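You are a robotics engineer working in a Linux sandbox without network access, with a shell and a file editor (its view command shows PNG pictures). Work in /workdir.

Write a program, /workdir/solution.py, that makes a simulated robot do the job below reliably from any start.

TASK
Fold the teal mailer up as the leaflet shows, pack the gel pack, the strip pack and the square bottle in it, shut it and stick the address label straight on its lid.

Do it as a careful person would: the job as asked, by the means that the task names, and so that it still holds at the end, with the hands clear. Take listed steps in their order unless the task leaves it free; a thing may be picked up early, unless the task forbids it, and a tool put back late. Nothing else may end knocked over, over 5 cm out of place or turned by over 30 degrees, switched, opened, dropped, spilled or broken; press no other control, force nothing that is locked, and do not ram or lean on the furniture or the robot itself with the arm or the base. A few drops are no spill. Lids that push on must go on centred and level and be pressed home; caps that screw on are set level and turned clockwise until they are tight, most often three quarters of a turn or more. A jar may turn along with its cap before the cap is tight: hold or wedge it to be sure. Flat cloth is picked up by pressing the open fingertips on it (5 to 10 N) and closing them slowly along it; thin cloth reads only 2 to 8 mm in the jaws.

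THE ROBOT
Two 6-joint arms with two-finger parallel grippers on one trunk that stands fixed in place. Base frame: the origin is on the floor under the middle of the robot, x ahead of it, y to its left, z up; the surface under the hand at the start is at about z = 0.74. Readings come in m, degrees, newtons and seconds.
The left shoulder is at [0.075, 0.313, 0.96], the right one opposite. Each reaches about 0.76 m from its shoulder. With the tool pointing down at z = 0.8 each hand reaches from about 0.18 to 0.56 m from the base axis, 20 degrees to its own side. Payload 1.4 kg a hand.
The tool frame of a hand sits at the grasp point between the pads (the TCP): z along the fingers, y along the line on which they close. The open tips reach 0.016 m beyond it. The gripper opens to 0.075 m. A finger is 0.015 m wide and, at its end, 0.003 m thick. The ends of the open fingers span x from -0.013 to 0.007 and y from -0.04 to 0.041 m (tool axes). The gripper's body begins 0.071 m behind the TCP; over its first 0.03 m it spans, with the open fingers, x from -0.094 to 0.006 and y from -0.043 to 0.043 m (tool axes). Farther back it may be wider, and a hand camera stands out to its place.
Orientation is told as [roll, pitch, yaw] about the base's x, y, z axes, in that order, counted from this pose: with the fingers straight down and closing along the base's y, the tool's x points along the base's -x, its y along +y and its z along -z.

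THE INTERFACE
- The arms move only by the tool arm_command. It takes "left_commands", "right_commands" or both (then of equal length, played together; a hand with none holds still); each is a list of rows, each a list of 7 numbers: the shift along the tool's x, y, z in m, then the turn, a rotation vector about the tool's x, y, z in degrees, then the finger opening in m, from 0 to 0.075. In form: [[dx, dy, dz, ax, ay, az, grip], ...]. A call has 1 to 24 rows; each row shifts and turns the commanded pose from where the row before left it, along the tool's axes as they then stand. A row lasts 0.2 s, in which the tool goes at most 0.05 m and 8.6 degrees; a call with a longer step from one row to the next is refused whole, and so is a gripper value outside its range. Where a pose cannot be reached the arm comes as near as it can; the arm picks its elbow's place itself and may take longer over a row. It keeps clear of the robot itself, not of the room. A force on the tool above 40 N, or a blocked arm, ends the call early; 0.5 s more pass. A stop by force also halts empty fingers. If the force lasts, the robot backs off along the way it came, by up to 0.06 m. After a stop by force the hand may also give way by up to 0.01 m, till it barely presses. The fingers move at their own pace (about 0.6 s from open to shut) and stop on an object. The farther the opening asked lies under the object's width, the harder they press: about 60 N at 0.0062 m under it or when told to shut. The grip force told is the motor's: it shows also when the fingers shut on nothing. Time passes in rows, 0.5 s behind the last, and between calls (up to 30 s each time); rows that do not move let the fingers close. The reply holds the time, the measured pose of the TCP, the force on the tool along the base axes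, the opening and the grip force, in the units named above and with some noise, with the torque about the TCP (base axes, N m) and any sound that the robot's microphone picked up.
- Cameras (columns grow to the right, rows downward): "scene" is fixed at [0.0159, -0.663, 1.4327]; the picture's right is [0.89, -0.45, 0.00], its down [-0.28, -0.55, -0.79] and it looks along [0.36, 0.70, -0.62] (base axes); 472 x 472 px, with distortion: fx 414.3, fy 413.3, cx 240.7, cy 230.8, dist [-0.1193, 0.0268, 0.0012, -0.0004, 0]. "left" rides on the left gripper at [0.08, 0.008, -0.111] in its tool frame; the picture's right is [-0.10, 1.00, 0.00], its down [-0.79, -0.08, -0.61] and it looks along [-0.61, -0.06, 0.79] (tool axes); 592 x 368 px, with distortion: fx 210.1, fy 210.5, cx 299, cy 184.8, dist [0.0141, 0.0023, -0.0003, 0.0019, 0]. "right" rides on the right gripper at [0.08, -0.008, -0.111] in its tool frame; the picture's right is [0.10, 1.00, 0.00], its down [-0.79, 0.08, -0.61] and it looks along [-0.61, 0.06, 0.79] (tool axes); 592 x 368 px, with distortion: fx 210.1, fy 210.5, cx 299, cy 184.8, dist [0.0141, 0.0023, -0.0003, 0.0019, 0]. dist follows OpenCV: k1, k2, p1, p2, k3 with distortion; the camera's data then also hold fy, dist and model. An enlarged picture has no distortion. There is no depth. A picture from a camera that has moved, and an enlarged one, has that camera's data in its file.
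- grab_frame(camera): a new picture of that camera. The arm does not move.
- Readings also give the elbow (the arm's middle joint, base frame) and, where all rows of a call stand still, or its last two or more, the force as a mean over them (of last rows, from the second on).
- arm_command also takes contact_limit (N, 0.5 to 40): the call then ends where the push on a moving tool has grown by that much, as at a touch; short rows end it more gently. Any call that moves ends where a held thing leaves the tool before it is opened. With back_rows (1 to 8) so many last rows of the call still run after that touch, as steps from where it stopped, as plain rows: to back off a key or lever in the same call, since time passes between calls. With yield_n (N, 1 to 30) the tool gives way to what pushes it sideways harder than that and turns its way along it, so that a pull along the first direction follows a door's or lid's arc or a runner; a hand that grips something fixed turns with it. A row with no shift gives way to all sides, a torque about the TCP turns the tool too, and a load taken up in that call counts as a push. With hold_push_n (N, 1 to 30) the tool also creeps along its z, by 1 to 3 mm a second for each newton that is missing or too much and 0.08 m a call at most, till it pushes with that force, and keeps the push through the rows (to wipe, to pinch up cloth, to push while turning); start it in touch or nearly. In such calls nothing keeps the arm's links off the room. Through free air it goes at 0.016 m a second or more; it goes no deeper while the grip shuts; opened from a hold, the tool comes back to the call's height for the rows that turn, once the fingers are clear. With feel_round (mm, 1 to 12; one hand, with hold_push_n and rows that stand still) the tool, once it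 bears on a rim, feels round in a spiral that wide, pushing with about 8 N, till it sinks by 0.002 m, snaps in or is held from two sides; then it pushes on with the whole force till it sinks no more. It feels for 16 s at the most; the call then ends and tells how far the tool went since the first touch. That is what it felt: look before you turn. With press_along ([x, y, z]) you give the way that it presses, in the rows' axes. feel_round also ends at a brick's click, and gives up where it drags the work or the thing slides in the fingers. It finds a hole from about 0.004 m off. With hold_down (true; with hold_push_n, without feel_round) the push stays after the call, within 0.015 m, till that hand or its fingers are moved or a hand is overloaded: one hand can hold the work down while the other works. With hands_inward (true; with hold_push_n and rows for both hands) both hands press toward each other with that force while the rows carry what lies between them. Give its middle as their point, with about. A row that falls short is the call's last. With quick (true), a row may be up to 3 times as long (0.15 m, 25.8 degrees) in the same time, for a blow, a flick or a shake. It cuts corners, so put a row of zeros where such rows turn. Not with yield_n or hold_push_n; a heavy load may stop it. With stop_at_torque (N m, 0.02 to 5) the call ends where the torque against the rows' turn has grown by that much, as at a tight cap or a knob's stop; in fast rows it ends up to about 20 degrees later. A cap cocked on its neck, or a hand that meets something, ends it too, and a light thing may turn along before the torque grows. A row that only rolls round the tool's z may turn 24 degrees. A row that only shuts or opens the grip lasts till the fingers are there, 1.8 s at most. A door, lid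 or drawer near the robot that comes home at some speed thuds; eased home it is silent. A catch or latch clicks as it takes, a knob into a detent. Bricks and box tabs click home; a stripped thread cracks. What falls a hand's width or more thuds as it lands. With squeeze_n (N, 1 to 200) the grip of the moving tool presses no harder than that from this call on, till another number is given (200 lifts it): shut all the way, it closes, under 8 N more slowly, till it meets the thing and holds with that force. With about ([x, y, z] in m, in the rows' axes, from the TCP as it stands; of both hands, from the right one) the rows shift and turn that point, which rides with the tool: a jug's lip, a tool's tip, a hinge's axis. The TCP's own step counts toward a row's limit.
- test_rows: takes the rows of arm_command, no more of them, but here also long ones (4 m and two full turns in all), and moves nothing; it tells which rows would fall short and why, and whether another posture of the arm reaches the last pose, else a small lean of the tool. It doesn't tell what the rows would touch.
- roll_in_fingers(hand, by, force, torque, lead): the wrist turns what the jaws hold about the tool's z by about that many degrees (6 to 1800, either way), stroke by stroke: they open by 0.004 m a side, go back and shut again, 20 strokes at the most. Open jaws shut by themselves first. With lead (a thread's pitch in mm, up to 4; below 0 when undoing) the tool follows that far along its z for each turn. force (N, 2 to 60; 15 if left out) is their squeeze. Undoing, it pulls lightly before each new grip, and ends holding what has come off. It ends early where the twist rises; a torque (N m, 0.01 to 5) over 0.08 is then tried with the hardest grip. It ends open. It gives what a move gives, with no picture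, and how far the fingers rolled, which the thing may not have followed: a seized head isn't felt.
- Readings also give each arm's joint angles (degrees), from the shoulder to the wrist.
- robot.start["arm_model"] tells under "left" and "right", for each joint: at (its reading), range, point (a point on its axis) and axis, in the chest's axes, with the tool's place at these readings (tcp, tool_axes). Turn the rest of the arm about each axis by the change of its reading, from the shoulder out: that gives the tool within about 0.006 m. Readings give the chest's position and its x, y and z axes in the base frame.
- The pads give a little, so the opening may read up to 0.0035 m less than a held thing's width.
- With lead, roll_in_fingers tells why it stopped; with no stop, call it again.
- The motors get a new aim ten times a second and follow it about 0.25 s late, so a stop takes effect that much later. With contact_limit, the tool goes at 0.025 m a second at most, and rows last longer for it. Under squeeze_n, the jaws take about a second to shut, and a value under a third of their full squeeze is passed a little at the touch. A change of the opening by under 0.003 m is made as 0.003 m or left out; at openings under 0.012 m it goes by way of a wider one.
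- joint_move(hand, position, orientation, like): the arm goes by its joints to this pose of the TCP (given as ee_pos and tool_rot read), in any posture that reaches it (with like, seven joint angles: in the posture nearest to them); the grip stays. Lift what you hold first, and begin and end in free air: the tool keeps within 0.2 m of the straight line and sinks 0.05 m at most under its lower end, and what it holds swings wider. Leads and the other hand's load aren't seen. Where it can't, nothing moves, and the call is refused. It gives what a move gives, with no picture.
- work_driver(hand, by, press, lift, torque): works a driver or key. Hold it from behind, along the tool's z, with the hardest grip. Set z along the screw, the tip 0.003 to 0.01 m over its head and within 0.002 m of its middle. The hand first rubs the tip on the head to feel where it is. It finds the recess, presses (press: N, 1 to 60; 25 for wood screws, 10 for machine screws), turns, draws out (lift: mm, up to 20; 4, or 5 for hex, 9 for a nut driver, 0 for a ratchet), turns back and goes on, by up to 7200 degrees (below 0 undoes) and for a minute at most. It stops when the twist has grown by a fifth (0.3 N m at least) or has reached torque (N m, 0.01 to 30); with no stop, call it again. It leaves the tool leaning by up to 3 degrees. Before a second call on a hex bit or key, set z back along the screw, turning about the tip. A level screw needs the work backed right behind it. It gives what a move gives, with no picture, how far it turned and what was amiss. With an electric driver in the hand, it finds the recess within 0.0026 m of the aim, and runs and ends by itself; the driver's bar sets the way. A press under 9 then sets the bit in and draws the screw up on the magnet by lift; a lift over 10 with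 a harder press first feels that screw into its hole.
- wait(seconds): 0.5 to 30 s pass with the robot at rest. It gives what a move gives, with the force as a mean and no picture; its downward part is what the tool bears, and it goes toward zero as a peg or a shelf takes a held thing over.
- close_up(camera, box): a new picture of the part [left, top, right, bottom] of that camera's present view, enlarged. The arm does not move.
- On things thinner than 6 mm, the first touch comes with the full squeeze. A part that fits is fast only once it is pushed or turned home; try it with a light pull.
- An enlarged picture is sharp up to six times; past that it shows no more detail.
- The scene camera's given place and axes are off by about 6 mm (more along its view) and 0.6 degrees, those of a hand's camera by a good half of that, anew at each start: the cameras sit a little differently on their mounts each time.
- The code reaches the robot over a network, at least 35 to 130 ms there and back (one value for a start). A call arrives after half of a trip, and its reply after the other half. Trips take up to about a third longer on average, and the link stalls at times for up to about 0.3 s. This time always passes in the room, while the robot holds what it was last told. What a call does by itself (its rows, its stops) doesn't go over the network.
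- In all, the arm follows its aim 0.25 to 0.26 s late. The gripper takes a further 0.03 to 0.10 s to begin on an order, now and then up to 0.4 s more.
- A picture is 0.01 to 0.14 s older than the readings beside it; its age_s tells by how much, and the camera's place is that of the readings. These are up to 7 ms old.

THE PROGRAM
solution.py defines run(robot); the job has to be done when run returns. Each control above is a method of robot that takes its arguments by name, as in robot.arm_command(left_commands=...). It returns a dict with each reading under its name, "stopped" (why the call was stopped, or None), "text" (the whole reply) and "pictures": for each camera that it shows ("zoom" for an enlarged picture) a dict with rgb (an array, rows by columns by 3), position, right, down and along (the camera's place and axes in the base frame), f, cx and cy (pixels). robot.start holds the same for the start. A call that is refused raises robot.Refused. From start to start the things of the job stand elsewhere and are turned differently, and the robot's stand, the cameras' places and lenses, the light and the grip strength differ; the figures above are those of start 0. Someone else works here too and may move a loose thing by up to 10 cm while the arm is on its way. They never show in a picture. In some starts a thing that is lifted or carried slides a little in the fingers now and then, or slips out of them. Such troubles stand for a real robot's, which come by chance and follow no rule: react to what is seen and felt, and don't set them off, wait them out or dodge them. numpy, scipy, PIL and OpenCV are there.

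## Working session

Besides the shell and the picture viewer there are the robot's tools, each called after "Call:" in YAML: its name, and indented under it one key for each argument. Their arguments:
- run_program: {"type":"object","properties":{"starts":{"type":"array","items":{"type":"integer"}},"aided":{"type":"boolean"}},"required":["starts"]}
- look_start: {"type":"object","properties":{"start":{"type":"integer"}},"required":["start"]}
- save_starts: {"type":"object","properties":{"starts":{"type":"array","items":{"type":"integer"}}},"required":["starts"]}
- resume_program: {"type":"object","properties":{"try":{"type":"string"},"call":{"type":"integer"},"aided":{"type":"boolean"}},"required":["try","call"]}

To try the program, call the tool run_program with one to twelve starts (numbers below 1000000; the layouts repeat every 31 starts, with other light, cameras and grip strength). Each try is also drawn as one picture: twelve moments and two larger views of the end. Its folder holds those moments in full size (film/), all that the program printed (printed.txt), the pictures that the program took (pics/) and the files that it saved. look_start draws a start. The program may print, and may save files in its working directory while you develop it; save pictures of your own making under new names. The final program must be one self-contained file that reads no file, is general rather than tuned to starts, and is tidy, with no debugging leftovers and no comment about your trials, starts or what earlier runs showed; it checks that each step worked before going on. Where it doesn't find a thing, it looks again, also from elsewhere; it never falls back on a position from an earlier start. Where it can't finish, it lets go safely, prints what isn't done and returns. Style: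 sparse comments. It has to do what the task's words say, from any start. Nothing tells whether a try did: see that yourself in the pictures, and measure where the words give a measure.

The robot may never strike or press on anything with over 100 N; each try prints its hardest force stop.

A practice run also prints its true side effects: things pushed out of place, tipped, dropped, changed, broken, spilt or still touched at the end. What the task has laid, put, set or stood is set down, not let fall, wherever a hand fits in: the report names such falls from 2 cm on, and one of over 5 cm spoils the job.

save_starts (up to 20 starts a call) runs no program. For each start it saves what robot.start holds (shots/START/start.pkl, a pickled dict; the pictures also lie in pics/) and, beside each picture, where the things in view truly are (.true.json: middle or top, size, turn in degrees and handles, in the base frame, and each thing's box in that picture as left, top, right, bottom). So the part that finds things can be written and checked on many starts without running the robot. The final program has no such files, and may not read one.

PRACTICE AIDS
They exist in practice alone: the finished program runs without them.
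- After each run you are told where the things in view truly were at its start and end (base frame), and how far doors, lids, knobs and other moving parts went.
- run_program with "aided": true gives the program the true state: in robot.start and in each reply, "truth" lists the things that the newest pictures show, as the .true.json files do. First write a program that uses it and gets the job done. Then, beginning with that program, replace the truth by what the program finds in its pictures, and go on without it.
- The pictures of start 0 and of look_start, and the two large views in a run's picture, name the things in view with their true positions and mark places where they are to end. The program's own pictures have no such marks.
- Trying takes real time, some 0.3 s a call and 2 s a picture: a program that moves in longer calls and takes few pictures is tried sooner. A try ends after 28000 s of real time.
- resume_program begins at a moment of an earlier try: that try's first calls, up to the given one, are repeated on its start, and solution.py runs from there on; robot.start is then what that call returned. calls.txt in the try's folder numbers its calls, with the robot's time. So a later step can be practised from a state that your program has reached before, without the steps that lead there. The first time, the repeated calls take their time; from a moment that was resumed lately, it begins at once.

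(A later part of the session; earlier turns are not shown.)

```bash
cd /workdir; python3 - <<'E'
import ast,glob
DEV={'log','snap','save','keep_shots','tab'}
for f in sorted(glob.glob('src/*.py')):
    t=ast.parse(open(f).read())
    for n in ast.walk(t):
        if isinstance(n,ast.Expr) and isinstance(n.value,ast.Call) and getattr(n.value.func,'id','') in DEV:
            calls={ast.unparse(c.func) for c in ast.walk(n.value) if isinstance(c,ast.Call)}
            calls={c for c in calls if c.startswith('self.') and not c.endswith(('.round','.min','.ravel'))}
            if calls: print(f,n.lineno,calls)
E
python3 -c "import pyflakes" ; python3 --version; cat src/c_model.py src/c_room.py
```

```text
src/e_job.py 200 {'self.sight.find_blank'}
src/e_job.py 151 {'self.room'}
src/e_job.py 202 {'self.sight.fit'}
src/e_job.py 224 {'self.sight.shoot', 'self.sight.fit'}
src/f_fold.py 420 {'self.sight.shoot'}
src/h_pack.py 217 {'self.finder.cover'}
Python 3.13.15
# ---------------------------------------------------------------- the mailer
# Its frame: origin under the middle of the floor, x to the right, y toward the lid.

HALF = 1.5


def mirrored(half):
    return half + [(-x, y) for x, y in half[::-1]]


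def die_cut():
    """name -> (parent, point on the crease, outward direction, outline) in the flat blank."""
    ear = [(95, 56.8), (139.5, 56.8), (143.3, 61), (143.3, 93), (119, 107.3), (95, 109)]
    wing = [(87, 114.3), (92, 114.7), (100, 117.3), (110, 124.5), (120, 135), (128.5, 146.5), (135, 157),
            (135, 191.7), (87, 208.8)]
    flap = [(81.8, 216), (81.8, 246), (80, 254.5), (75.4, 260.7), (69.2, 265), (61, 267)]
    panels = {'floor': (None, (0, 0), (0, 0), mirrored([(98.3, -54), (98.3, 54)])),
              'front': ('floor', (0, -54), (0, -1), mirrored([(95, -111.3), (95, -54)])),
              'back': ('floor', (0, 54), (0, 1), mirrored([(95, 54), (95, 112)])),
              'lid': ('back', (0, 112), (0, 1), mirrored([(87, 112), (87, 216)])),
              'flap': ('lid', (0, 216), (0, 1), mirrored(flap))}
    for s in (1, -1):
        parts = {'front ear': ('front', 95, [(x, -y) for x, y in ear[::-1]]),
                 'back ear': ('back', 95, ear),
                 'wing': ('lid', 87, wing),
                 'outer': ('floor', 98.3, [(98.3, -55), (156.3, -55), (156.3, 55), (98.3, 55)]),
                 'top': (('outer', s), 156.3, [(156.3, -51), (163, -50.7), (163, 50.7), (156.3, 51)]),
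                 'inner': (('top', s), 163, [(163, -50.7), (218.1, -48.4), (218.1, 48.4), (163, 50.7)])}
        for name, (parent, at, outline) in parts.items():
            panels[name, s] = parent, (s * at, 0), (s, 0), [(s * x, y) for x, y in outline[::s]]
    return {name: (parent, vec(*at, HALF), vec(*out, 0), np.array([(*p, HALF) for p in outline]))
            for name, (parent, at, out, outline) in panels.items()}


PANELS = die_cut()
NAMES = list(PANELS)
CREASES = NAMES[1:]


def frames(angles):
    """Where the folds take each panel, in the mailer's frame."""
    out = {'floor': np.eye(4)}
    for name in CREASES:
        parent, at, outward, _ = PANELS[name]
        out[name] = out[parent] @ about(at, vec(outward[1], -outward[0], 0) * angles.get(name, 0))
    return out


def cut_edges(step=4.0):
    """Points along the cut edges: panel index, place and outward direction."""
    found = []
    for k, (name, (_, _, _, outline)) in enumerate(PANELS.items()):
        for a, b in zip(outline, np.roll(outline, -1, 0)):
            n, d = int(np.linalg.norm(b - a) / step), unit(b - a)
            out = vec(d[1], -d[0], 0)
            for t in (np.arange(n) + 0.5) / max(n, 1):
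                p = a + t * (b - a)
                joined = any(cv2.pointPolygonTest(o[3][:, :2].astype('f4'), tuple((p + out / 2)[:2]), False) >= 0
                             for o in PANELS.values())
                notch, tab = name == 'front' and abs(p[0]) < 12, abs(p[0]) > 218 and 16 < abs(p[1]) < 40
                if not (joined or notch or tab):
                    found.append((k, p, out))
    for s in (1, -1):
        for t in (1, -1):
            for y in (21, 26, 31, 36):
                found += [(0, vec(s * 88.8, t * y, HALF), s * X), (0, vec(s * 93.6, t * y, HALF), -s * X)]
            found += [(0, vec(s * 91.2, t * 16.8, HALF), t * Y), (0, vec(s * 91.2, t * 39.6, HALF), -t * Y)]
    for a in (30, 60, 90, 120, 150):
        found.append((1, vec(10.4 * cos(a), 10.4 * sin(a) - 111.3, HALF), -vec(cos(a), sin(a), 0)))
    return [np.array(column) for column in zip(*found)]


EDGE_PANEL, EDGE_AT, EDGE_OUT = cut_edges()


def panel_points(outline, step=6.0):
    rim = [a + t * (b - a) for a, b in zip(outline, np.roll(outline, -1, 0))
           for t in np.arange(0, 1, step / np.linalg.norm(b - a))]
    low, high = outline.min(0), outline.max(0)
    inside = [(x, y, HALF) for x in np.arange(low[0] + 4, high[0], 9) for y in np.arange(low[1] + 4, high[1], 9)
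              if cv2.pointPolygonTest(outline[:, :2].astype('f4'), (x, y), False) > 0]
    return np.array(rim + inside)


POINTS = {name: panel_points(panel[3]) for name, panel in PANELS.items()}


# ---------------------------------------------------------------- room for the hands

NOTHING = np.zeros((0, 3))


def block(xs, ys, zs):
    return np.array([(x, y, z) for x in xs for y in ys for z in zs], float)


def solid(T, size, step=10.0):
    """Points that fill a cuboid."""
    return apply(T, block(*(np.linspace(-s / 2, s / 2, int(s / step) + 2) for s in size)))


CASING = [block((-94, 6), (-48, 48), (-117, -80)), block((-76, -12), (-32, 32), (-215, -117)),
          block((66, 100), (-22, 22), (-150, -115)), block((-20, 70), (-8, 8), (-140, -120))]
FINGER_CUTS = [block((x, 6), (0, t), (z,)) for z, x, t in ((0, -6, 3), (-22, -24, 8), (-45, -48, 18), (-62, -92, 27),
                                                           (-80, -94, 28))]
FINGER = [np.vstack(pair) for pair in zip(FINGER_CUTS, FINGER_CUTS[1:])]
CASING_FACES, FINGER_FACES = ([np.unique(ConvexHull(part).equations.round(6), axis=0) for part in parts]
                              for parts in (CASING, FINGER))
CASING_POINTS = np.unique(np.vstack([(p[:, None] + p).reshape(-1, 3) / 2 for p in CASING]), axis=0)
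BULK, BULK_RADII = np.array([(87, -8, -136), (-44, -6, -195), (-37, -2, -59)]), vec(31, 52, 88)


def fingers(width):
    return [(part + Y * width / 2) * (1, s, 1) for s in (1, -1) for part in FINGER]


def hand_points(T, width):
    return apply(T, np.vstack([CASING_POINTS] + fingers(width)))


def outside(faces, p):
    return min((p @ H[:, :3].T + H[:, 3]).max(1).min() for H in faces) if len(p) else 50.0


def hand_gaps(T, width, points):
    """How far the nearest of the points lies from the gripper's casing and from its fingers."""
    p = apply(inv(T), points)
    p = p[(abs(p - (0, 0, -105)) < (130, 90, 140)).all(1)]
    near = p[(p[:, 2] > -100) & (p[:, 0] < 30)]
    return (outside(CASING_FACES, p[p[:, 2] < -50]),
            outside(FINGER_FACES, np.c_[near[:, 0], abs(near[:, 1]) - width / 2, near[:, 2]]))


def link_points(side, T):
    """Points along the middle of the wrist's motor, the wrist and the forearm."""
    q = inverse(side, T)[0]
    out, wrist = vec(cos(q[0]), sin(q[0]), 0), apply(T, WRIST - TIP)
    pitch = q[1] + q[2] + q[3] - 180
    knuckle = wrist + DROP * (out * sin(pitch) + Z * cos(pitch))
    elbow = vec(60, 300 * side, 960) + out * (20 + UPPER * sin(q[1])) + Z * UPPER * cos(q[1])
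    motor = wrist + 65 * (out * cos(pitch) - Z * sin(pitch))
    return np.vstack([np.linspace(motor, wrist, 3), (wrist + knuckle) / 2, np.linspace(knuckle, elbow, 8)])


class Posture:
    """An arm as an obstacle."""

    def __init__(self, side, T, width):
        self.T, self.width, self.points, self.links = T, width, hand_points(T, width), link_points(side, T)

    def gap(self, other):
        gaps = [np.linalg.norm(self.links[:, None] - other.links, axis=2).min() - 100]
        for a, b in ((self, other), (other, self)):
            gaps += [*hand_gaps(a.T, a.width, b.points), np.linalg.norm(a.points[:, None] - b.links, axis=2).min() - 52]
        return min(gaps)

    def link_gap(self, points):
        return np.linalg.norm(self.links[:7, None] - points[::3], axis=2).min(initial=90) - 40

    def table_gap(self):
        z = self.points[:, 2] - TABLE
        upper = apply(inv(self.T), self.points)[:, 2] < -30
        return min(z[upper].min(), self.links[:, 2].min() - TABLE - 45)

    def trunk_gap(self):
        x, y, z = apply(self.T, BULK).T
        gaps = [np.linalg.norm(np.maximum(v, 0), axis=0) + np.minimum(v.max(0), 0)
                for v in (np.array([x - 150, z - 845]), np.array([x - 100, abs(abs(y) - 300) - 40, z - 962]))]
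        return (np.minimum(*gaps) - BULK_RADII).min()


def search(misses, usual, spread, tries=24):
    """The values within the spread that miss least, with a slight liking for the usual ones."""
    usual, spread = np.array(usual, float), np.array(spread, float)

    def residuals(u):
        return np.r_[misses(usual + u * spread), 0.25 * u]

    def cost(u):
        return np.square(residuals(u)).sum()

    best = np.zeros(len(usual))
    if cost(best) > 0.02:
        best = least_squares(residuals, best, jac=lambda u: slopes(residuals, u), bounds=(-1, 1), max_nfev=10,
                             ftol=0.02).x
    if cost(best) > 1:
        guess = min(np.random.default_rng(0).uniform(-0.8, 0.8, (tries, len(usual))), key=cost)
        best = min(best, least_squares(residuals, guess, jac=lambda u: slopes(residuals, u), bounds=(-1, 1),
                                       max_nfev=10, ftol=0.02).x, key=cost)
    return usual + best * spread


def slopes(function, x, step=0.03):
    here = function(x)
    return np.array([function(x + d) - here for d in np.eye(len(x)) * step]).T / step

Traceback (most recent call last):
  File "<string>", line 1, in <module>
    import pyflakes
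ModuleNotFoundError: No module named 'pyflakes'
```

```bash
cd /workdir; cat src/d_sight.py; sed -n 256,283p src/f_fold.py
```

```text
# ---------------------------------------------------------------- seeing

CELL = 4.0
GRID = np.dstack(np.meshgrid(np.arange(-150, 1100, CELL), np.arange(-750, 750, CELL), TABLE, indexing='ij'))


def stencil(outlines, yaw):
    size = int(np.linalg.norm(np.vstack(outlines)[:, :2], axis=1).max() / CELL) + 2
    out = np.zeros((2 * size + 1, 2 * size + 1), 'f4')
    for outline in outlines:
        corners = (outline @ turn(Z * yaw).T)[:, 1::-1] / CELL + size
        cv2.fillConvexPoly(out, cv2.convexHull(np.round(corners).astype('i4')), 1)
    return out


def mean_under(layer, mask):
    return cv2.filter2D(layer.astype('f4'), -1, mask / mask.sum(), borderType=cv2.BORDER_CONSTANT)


def best_place(scores, step):
    """The best score and its place, where scores(yaw) rates each cell of the grid."""
    score, (j, i), yaw = max((*cv2.minMaxLoc(scores(yaw))[1::2], yaw) for yaw in range(0, 360, step))
    return score, flat(*GRID[i, j, :2], yaw)


def given_pose(picture):
    u, _, v = np.linalg.svd(np.array([picture['right'], picture['down'], picture['along']]).T)
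    return pose(np.array(picture['position']) * 1000, u @ v)


def sample(image, uv):
    uv = np.clip(uv, -50, 5000).astype('f4')
    grid = uv if uv.ndim == 3 else uv[None]
    out = cv2.remap(image, grid[..., 0], grid[..., 1], cv2.INTER_LINEAR, borderMode=cv2.BORDER_REPLICATE)
    return out if uv.ndim == 3 else out[0]


class Shot:
    def __init__(self, camera, picture, body):
        self.camera, self.picture = camera, picture
        self.rgb = np.asarray(picture['rgb'], 'f4')
        r, g, b = cv2.split(self.rgb)
        self.teal = g - r - np.maximum(0, b - g)
        self.light = (r + g + b) / 3
        self.card = (cv2.blur(self.teal, (3, 3)) > 0.2 * cv2.blur(g, (3, 3)) + 3).astype('f4')
        self.vote = self.card - ((r > 1.1 * b) & (self.light > 80))
        self.given = given_pose(picture)
        self.hands = {arm.name: (arm.read, arm.width) for arm in (body.left, body.right)}
        self.T = self.given

    def project(self, points, T=None):
        c = self.picture
        d = apply(inv(self.T if T is None else T), points)
        z = np.maximum(d[..., 2], 1)
        x, y = d[..., 0] / z, d[..., 1] / z
        k1, k2, p1, p2, _ = c.get('dist', [0] * 5)
        r2 = np.minimum(x * x + y * y, 3.5)
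        g = 1 + k1 * r2 + k2 * r2 * r2
        return np.stack([c['f'] * (x * g + 2 * p1 * x * y + p2 * (r2 + 2 * np.minimum(x * x, 4))) + c['cx'],
                         c.get('fy', c['f']) * (y * g + p1 * (r2 + 2 * np.minimum(y * y, 4)) + 2 * p2 * x * y)
                         + c['cy']], -1)

    def rays(self, uv):
        c = self.picture
        K = np.array([[c['f'], 0, c['cx']], [0, c.get('fy', c['f']), c['cy']], [0, 0, 1]])
        xy = cv2.undistortPoints(np.asarray(uv, float).reshape(-1, 1, 2), K, np.array(c.get('dist', [0.0] * 5)))[:, 0]
        return np.c_[xy, np.ones(len(xy))] @ self.T[:3, :3].T

    def on_level(self, uv, z):
        d = self.rays(uv)
        return self.T[:3, 3] + d * ((z - self.T[2, 3]) / d[:, 2:])

    def covered(self, placed):
        mask = np.zeros(self.teal.shape, 'u1')
        for name, T in zip(NAMES, placed):
            corners = apply(T, PANELS[name][3])
            if apply(inv(self.T), corners)[:, 2].min() > 20:
                cv2.fillConvexPoly(mask, np.round(self.project(corners)).astype('i4'), 1)
        return mask

    def overlap(self, place, folds):
        """How well the mailer, placed and folded like this, would cover the teal in the picture and not the table."""
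        mask = self.covered([place @ T for T in frames(folds).values()])
        return (self.vote * mask).sum() / max(self.card.sum(), 0.05 * mask.size)

    def within(self, uv, border=4):
        h, w = self.teal.shape
        return (uv[..., 0] > border) & (uv[..., 0] < w - border) & (uv[..., 1] > border) & (uv[..., 1] < h - border)


def through_card(eye, points, placed, own):
    """Which points are hidden from the eye by another panel."""
    hidden = np.zeros(len(points), bool)
    for k, name in enumerate(NAMES):
        back = inv(placed[k])
        e, p = apply(back, eye), apply(back, points)
        t = (HALF - e[2]) / (p[:, 2] - e[2] + 1e-9)
        hit = e[:2] + t[:, None] * (p - e)[:, :2]
        corners = PANELS[name][3][:, :2]
        along = unit(np.roll(corners, -1, 0) - corners)
        normal = np.c_[along[:, 1], -along[:, 0]]
        inside = (hit @ normal.T - (corners * normal).sum(1)).max(1) < 2
        hidden |= inside & (t > 0) & (t < 1) & (own != k)
    return hidden


class Sight:
    """Keeps one estimate of the joint offsets, the camera mounts, the mailer's place and its folds."""
    BIAS = {'left': slice(0, 6), 'right': slice(6, 12)}
    MOUNT = {'left': slice(12, 18), 'right': slice(18, 24), 'scene': slice(24, 30)}
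    PLACE, FOLDS, SIZE = slice(30, 36), slice(36, 52), 52
    PLAY = vec(0.17, 0.1, 0.15, 0.2, 0.12, 0.25)

    def __init__(self, robot, body):
        self.robot, self.body = robot, body
        self.x = np.zeros(self.SIZE)
        spread = [1, 1, 1, 2, 2, 2.5] * 2 + [3, 3, 3, 0.4, 0.4, 0.4] * 2 + [7, 7, 12, 0.7, 0.7, 0.7] + [0.01] * 22
        self.P = np.diag(np.square(spread))
        self.mount = {name: inv(getattr(body, name).read) @ given_pose(robot.start['pictures'][name]) for name in SIDE}

    def place_of(self, x):
        px, py, yaw, lift, *tilt = x[self.PLACE]
        return flat(px, py, yaw, TABLE + lift) @ pose(R=turn((*tilt, 0)))

    @property
    def place(self):
        return self.place_of(self.x)

    @property
    def folds(self):
        return dict(zip(CREASES, self.x[self.FOLDS]))

    def reset(self, i, value, spread):
        self.P[i, :] = self.P[:, i] = 0
        self.x[i], self.P[i, i] = value, spread ** 2

    def expect(self, name, angle, spread):
        self.reset(self.FOLDS.start + CREASES.index(name), angle, spread)

    def expect_place(self, T, spread):
        for k, (value, scale) in enumerate(((T[0, 3], 1), (T[1, 3], 1), (bearing(T[:, 0]), 0.5))):
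            self.reset(self.PLACE.start + k, value, spread * scale)

    def camera_of(self, shot, x, play=0):
        m = x[self.MOUNT[shot.camera]]
        fix = pose(m[:3], turn(m[3:]))
        if shot.camera == 'scene':
            return shot.given @ fix
        hand = getattr(self.body, shot.camera).to_true(shot.hands[shot.camera][0], x[self.BIAS[shot.camera]] + play)
        return hand @ self.mount[shot.camera] @ fix

    def shoot(self, camera, box=None):
        if box is None:
            picture = self.body.hear(self.robot.grab_frame(camera=camera))['pictures'][camera]
        else:
            picture = self.body.hear(self.robot.close_up(camera=camera, box=[int(v) for v in box]))['pictures']['zoom']
        shot = Shot(camera, picture, self.body)
        shot.T = self.camera_of(shot, self.x)
        return shot

    def zoom(self, camera, points, margin=8):
        """An enlarged picture around these points."""
        whole = Shot(camera, self.robot.start['pictures'][camera], self.body)
        uv = whole.project(points, self.camera_of(whole, self.x))
        size = np.array(whole.teal.shape[::-1])
        low, high = np.clip(uv.min(0) - margin, 0, size), np.clip(uv.max(0) + margin, 0, size)
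        span = size * max(((high - low) / size).max(), 0.17)
        if span[0] > 0.85 * size[0]:
            return self.shoot(camera)
        corner = np.clip((low + high - span) / 2, 0, size - span)
        return self.shoot(camera, [*corner, *(corner + span)])

    def hand_mask(self, shot, grow=5):
        mask = np.zeros(shot.teal.shape, 'u1')
        for name, (read, width) in shot.hands.items():
            T = getattr(self.body, name).to_true(read)
            for k, part in enumerate(CASING + fingers(width)):
                points = apply(T, part)
                if (name != shot.camera or k not in (1, 2, 3)) and apply(inv(shot.T), points)[:, 2].min() > 5:
                    cv2.fillConvexPoly(mask, cv2.convexHull(np.clip(shot.project(points), -3e3, 3e3).astype('i4')), 1)
        return cv2.dilate(mask, np.ones((grow, grow), 'u1')).astype('f4')

    def keep(self, x, P):
        self.x, self.P = x[:self.SIZE].copy(), P[:self.SIZE, :self.SIZE].copy()
        for name in SIDE:
            getattr(self.body, name).bias = self.x[self.BIAS[name]].copy()

    def see_fingertips(self, arm):
        """Finds how the camera sits on its mount from the tips of the open fingers."""
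        tips = np.array([(4.5, s * (arm.width / 2 + 1), 0) for s in (1, -1)])
        shot = self.zoom(arm.name, apply(arm.at, tips), 30)
        level = np.percentile(shot.rgb[..., 1], 70)
        dark = cv2.morphologyEx((cv2.blur(shot.rgb[..., 1], (3, 3)) < 0.6 * level).astype('u1'), cv2.MORPH_OPEN,
                                np.ones((5, 5), 'u1'))
        _, blobs = cv2.connectedComponents(dark)
        seen = []
        for tip in tips:
            end, root = shot.project(apply(arm.at, [tip, tip + (-4, np.sign(tip[1]) * 3, -28)]))
            u, v = np.clip(root, 0, np.array(dark.shape[::-1]) - 1).astype(int)
            pixels = np.argwhere(blobs == blobs[v, u])[:, ::-1]
            reach = pixels @ unit(end - root)
            seen.append(pixels[reach > reach.max() - 3].mean(0) + 2 * unit(end - root))
            if not dark[v, u] or np.linalg.norm(seen[-1] - end) > 0.085 * shot.picture['f']:
                return False

        def miss(x):
            return (shot.project(apply(arm.to_true(arm.read, x[self.BIAS[arm.name]]), tips),
                                 self.camera_of(shot, x)) - seen).ravel() / 1.5

        J = np.array([(miss(self.x + d) - miss(self.x)) * 100 for d in np.eye(self.SIZE) / 100]).T
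        S = np.linalg.inv(J @ self.P @ J.T + np.eye(4))
        if miss(self.x) @ S @ miss(self.x) > 25:
            return False
        gain = self.P @ J.T @ S
        self.keep(self.x - gain @ miss(self.x), self.P - gain @ J @ self.P)
        return True

    def find_blank(self, shots):
        """Searches the whole table for the flat blank; returns the share of it that was seen."""
        votes = [sample(shot.vote, uv) * shot.within(uv) for shot in shots for uv in [shot.project(GRID)]]
        votes = sum(votes) / np.maximum(sum(map(abs, votes)), 1)
        outlines = [panel[3] for panel in PANELS.values()]
        score, place = best_place(lambda yaw: mean_under(votes, stencil(outlines, yaw)), 3)
        self.expect_place(place, 20)
        return score

    def panels_of(self, x):
        place = self.place_of(x)
        return np.array([place @ T for T in frames(dict(zip(CREASES, x[self.FOLDS]))).values()])

    def match_edges(self, shot, placed, reach):
        """Pairs visible points of the cut edges with edges in the picture."""
        eye = shot.T[:3, 3]
        T = placed[EDGE_PANEL]
        world = np.einsum('nij,nj->ni', T[:, :3, :3], EDGE_AT) + T[:, :3, 3]
        face = np.sign(((eye - world) * T[:, :3, 2]).sum(1))[:, None] * HALF
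        local, world = EDGE_AT + face * Z, world + face * T[:, :3, 2]
        out = np.einsum('nij,nj->ni', T[:, :3, :3], EDGE_OUT)
        uv = shot.project(world)
        along = shot.project(world + np.cross(T[:, :3, 2], out)) - uv
        n = unit(np.c_[along[:, 1], -along[:, 0]])
        n *= np.sign(((shot.project(world + out) - uv) * n).sum(1))[:, None]
        ok = shot.within(uv) & ~through_card(eye, world, placed, EDGE_PANEL) & (sample(shot.masked, uv) < 0.5)
        ok &= (sample(shot.covered(placed), uv + 4 * n) == 0) | (abs(EDGE_AT[:, :2]) < (95, 50)).all(1) & (self.folds['back'] < 30)
        steps = np.arange(-reach, reach + 0.1, 0.5)
        line, d = uv[:, None] + n[:, None] * steps[:, None], n[:, None]
        drop = sample(shot.teal, line - d) - sample(shot.teal, line + d)
        fair = (sample(shot.card, line - 2.5 * d) > 0.5) & (sample(shot.card, line + 2.5 * d) < 0.5) \
            & (sample(shot.masked, line + 2 * d) < 0.5) & shot.within(line)
        k = (drop * fair * (1 - 0.4 * abs(steps) / reach)).argmax(1)
        peak = (drop * fair)[np.arange(len(k)), k]
        w = np.maximum(drop - peak[:, None] / 2, 0) * (abs(steps - steps[k][:, None]) < 2)
        found = uv + n * ((w * steps).sum(1) / (w.sum(1) + 1e-9))[:, None]
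        shown = ok.sum()
        ok &= peak > 8
        return EDGE_PANEL[ok], local[ok], found[ok], n[ok], shown

    def fit(self, shots, reaches=(10, 7, 5, 3, 3)):
        """Fits the estimate to the pictures; returns the share of the visible outline that agrees."""
        size = self.SIZE + 6 * len(shots)
        x = prior = np.r_[self.x, np.zeros(size - self.SIZE)]
        weight = np.diag(np.r_[np.zeros(self.SIZE), np.tile(self.PLAY, len(shots)) ** -2.0])
        weight[:self.SIZE, :self.SIZE] = np.linalg.inv(self.P)

        def cameras(x):
            return [self.camera_of(shot, x, play) for shot, play in zip(shots, x[self.SIZE:].reshape(-1, 6))]

        def misses(eyes, placed):
            out = []
            for shot, eye, (k, local, found, n, _) in zip(shots, eyes, pairs):
                world = np.einsum('nij,nj->ni', placed[k, :3, :3], local) + placed[k, :3, 3]
                out.append(((shot.project(world, eye) - found) * n).sum(1))
            return np.concatenate(out)

        for shot, eye in zip(shots, cameras(x)):
            shot.T = eye
            shot.masked = self.hand_mask(shot)
        for reach in reaches:
            eyes, placed = cameras(x), self.panels_of(x)
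            for shot, eye in zip(shots, eyes):
                shot.T = eye
            pairs = [self.match_edges(shot, placed, reach) for shot in shots]
            r = misses(eyes, placed)
            J = np.array([(misses(eyes, self.panels_of(x + d)) if self.PLACE.start <= i < self.SIZE else
                           misses(cameras(x + d), placed)) - r for i, d in enumerate(np.eye(size) / 100)]).T * 100
            step = np.zeros(size)
            for scale in (reach, reach / 2, reach / 4, reach / 5):
                w = 1 / (1 + ((r + J @ step) / scale) ** 2) / (0.6 * reach) ** 2
                H = weight + J.T @ (J * w[:, None])
                step = -np.linalg.solve(H, weight @ (x - prior) + J.T @ (w * r))
            x = x + step
        for shot, eye in zip(shots, cameras(x)):
            shot.T = eye
        share = (abs(r + J @ step) < 1.5).sum() / max(40, sum(pair[4] for pair in pairs))
        if share > 0.4:
            self.keep(x, np.linalg.inv(H))
        return share



    def fold_front(self):
        goal = self.plan(self.cranking, (-38, -8, max(self.edge + 80, 400), -40, -45), (18, 15, 80, 100, 35), SIGNS[1])[3:]
        for attempt in itertools.count():
            place, front = self.sight.place, self.sight.folds['front']
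            if front > 75:
                return
            if attempt > 14:
                raise Failure('the front wall does not stay up')
            try:
                if front < max(12, 20 - attempt):
                    self.pry_front()
                elif front < 38 or np.linalg.norm(place[:2, 3] - goal[:2]) > 50 or abs(wrap(bearing(place[:, 0]) - goal[2])) > 20:
                    self.bring_front(goal)
                else:
                    self.crank_front()
            except NoRoom:
                self.pry_front(min(300, apply(place, Y * -111)[0] + 20))

    def lift_to_lid(self):
        """One hand lifts the mailer by its front wall, so that the other can take the lid; then it is set down tipped."""
        left, right, start, front = self.left, self.right, self.sight.place, self.sight.folds['front']

        def stages(flip, along, slant, lid_slant, *there):
            wall, lid, place = Pinch('front', flip, along, 30, slant), Pinch('lid', -1, -76, 28, lid_slant), flat(*there)
            raised = tipped(shifted(place, Z * 35), 22)
            return wall, lid, [
                {right: wall.aim(start, {'front': front}, 40)},
```

```bash
cd /workdir; grep -h "\] blank" runs/135_*/log.txt runs/120_*/log.txt | awk '{printf "%s ",$3}'; echo; grep -h "\] fit" runs/135_*/log.txt | awk '{printf "%s ",$3}'; echo;  grep -h "\] find" runs/135_*/log.txt runs/120_*/log.txt | sed -E 's/.*find ([a-z]+) [a-z]+ ([0-9.]+).*/\1 \2/' | sort | awk '{a[$1]=a[$1]" "$2} END{for(k in a) print k, substr(a[k],1,120)}'; grep -c missed runs/135_*/log.txt runs/120_*/log.txt | grep -v ":0"; grep -n "overview\|seek(" src/*.py
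```

```text
0.88 0.88 0.88 0.88 0.91 0.87 0.78 0.82 0.93 0.81 0.92 0.8 0.77 0.87 0.53 0.57 0.81 0.93 0.92 0.91 0.8 0.89 0.9 0.89 
0.95 0.9 0.9 0.85 0.85 0.92 0.75 0.87 0.75 0.88 0.89 0.83 0.67 0.88 0.88 0.87 0.89 0.86 0.88 0.91 0.86 0.83 0.82 0.81 0.82 0.97 0.82 0.63 0.85 0.82 0.91 0.91 0.82 0.83 0.86 0.85 
square  0.7 0.74 0.79 0.79 0.79 0.8 0.85 0.86 0.89 0.9 0.9 0.9 0.9 0.9 0.91 0.91 0.91 0.91 0.91 0.92 0.92 0.92 0.92 0.92 0.92 0
address  0.5 0.56 0.62 0.66 0.74 0.75 0.75 0.75 0.79 0.8 0.81 0.84 0.86 0.87 0.88 0.92 0.93 0.95 0.96 0.97 0.97 0.97 0.97 0.97 0
strip  0.8 0.83 0.85 0.86 0.86 0.87 0.88 0.88 0.88 0.88 0.88 0.89 0.91 0.91 0.91 0.92 0.92 0.92 0.92 0.92 0.93 0.94 0.94 0.94 
gel  0.79 0.82 0.84 0.84 0.9 0.91 0.92 0.92 0.94 0.94 0.94 0.94 0.94 0.95 0.95 0.95 0.96 0.96 0.97 0.97 0.97 0.98 0.98 0.98 
runs/120_start55/log.txt:2
runs/120_start59/log.txt:5
src/e_job.py:162:    def overview(self, arms):
src/e_job.py:199:        shots = self.overview(arms) + [self.sight.shoot('scene')]
src/h_pack.py:35:    def seek(self, arm, name):
src/h_pack.py:37:        shots = self.overview([arm])
src/h_pack.py:48:            self.seek(arm, name)
src/h_pack.py:225:            self.seek(self.left, name)
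src/j_label.py:204:                self.seek(arm, LABEL)
```

```bash
cd /workdir; for f in runs/135_*/log.txt runs/120_*/log.txt; do echo $f $(grep -h "\] find address\|missed" $f | sed -E 's/ +/ /g; s/find address label//' | cut -c1-70 | head -3 | tr '\n' '|'); done | awk '$3<0.8' ; grep -h -B1 -A2 missed runs/120_start59/log.txt | cut -c1-160 | head -30
```

```text
runs/135_start130/log.txt [30] 0.75 at [ 511.6 -372.3 75. ] off [ 8.6 -1.3] -1.0|[578] 0.99 at [ 510.9 -372.5 75. ] off [ 7.9 -1.5] 0.4|
runs/135_start138/log.txt [30] 0.79 at [ 643.9 -389.3 75. ] off [-14.1 -7.3] -2.0|[586] 0.56 at [ 666.4 -394.7 75. ] off [ 8.4 -12.7] -0.4|[596] 0.5 at [ 649.9 -393. 75. ] off [ -8.1 -11. ] 0.0|
runs/120_start53/log.txt [30] 0.75 at [ 557.3 -395.9 75. ] off [5.3 9.1] 1.0|
runs/120_start61/log.txt [30] 0.75 at [ 488.2 -289.8 75. ] off [ 8.2 10.2] 1.0|[563] 0.97 at [ 490.3 -287.8 75. ] off [10.3 12.2] 2.0|[573] 0.97 at [ 490.3 -287.8 75. ] off [10.3 12.2] 1.4|
runs/120_start64/log.txt [30] 0.62 at [ 483.6 -388.7 75. ] off [-7.4 -7.7] -1.0|[598] 0.99 at [ 479.8 -391.3 75. ] off [-11.2 -10.3] -1.0|[608] 0.99 at [ 480.2 -391.1 75. ] off [-10.8 -10.1] -1.0|
[47] plan moving [  0. 180.  19.] [  6.  47. 214.  50.  28.  50.] 0.0 
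[49] missed gel pack 0.52
[56] find gel pack 0.98 at [521.8 259.2   0. ] off [2.8 3.2] -1.0
[56] spots gel pack 31
--
[446] plan packing [180.  43.] [  6.  33. 159.  12.  15.  50.] 0.0 
[448] missed square bottle 0.79
[455] find square bottle 0.79 at [443.7 498.2   0. ] off [-1.3  5.2] 1.0
[455] plan packing [180.  43.] [  7.  33. 152.  12.  15.  50.] 0.0 
[457] missed square bottle 0.79
[464] find square bottle 0.79 at [443.2 498.2   0. ] off [-1.8  5.2] 1.6
[464] plan packing [180.  43.] [  8.  33. 150.  12.  15.  50.] 0.0 
[466] missed square bottle 0.79
[473] find square bottle 0.8 at [445.4 498.8   0. ] off [0.4 5.8] -1.0
[473] plan packing [180.  42.] [  6.  35. 161.  12.  13.  50.] 0.0 
[475] missed square bottle 0.8
[482] find square bottle 0.79 at [445.  499.2   0. ] off [-0.   6.2] -2.0
[482] plan packing [ 0. 43.] [  5.  33. 169.  12.  15.  50.] 0.01 
```

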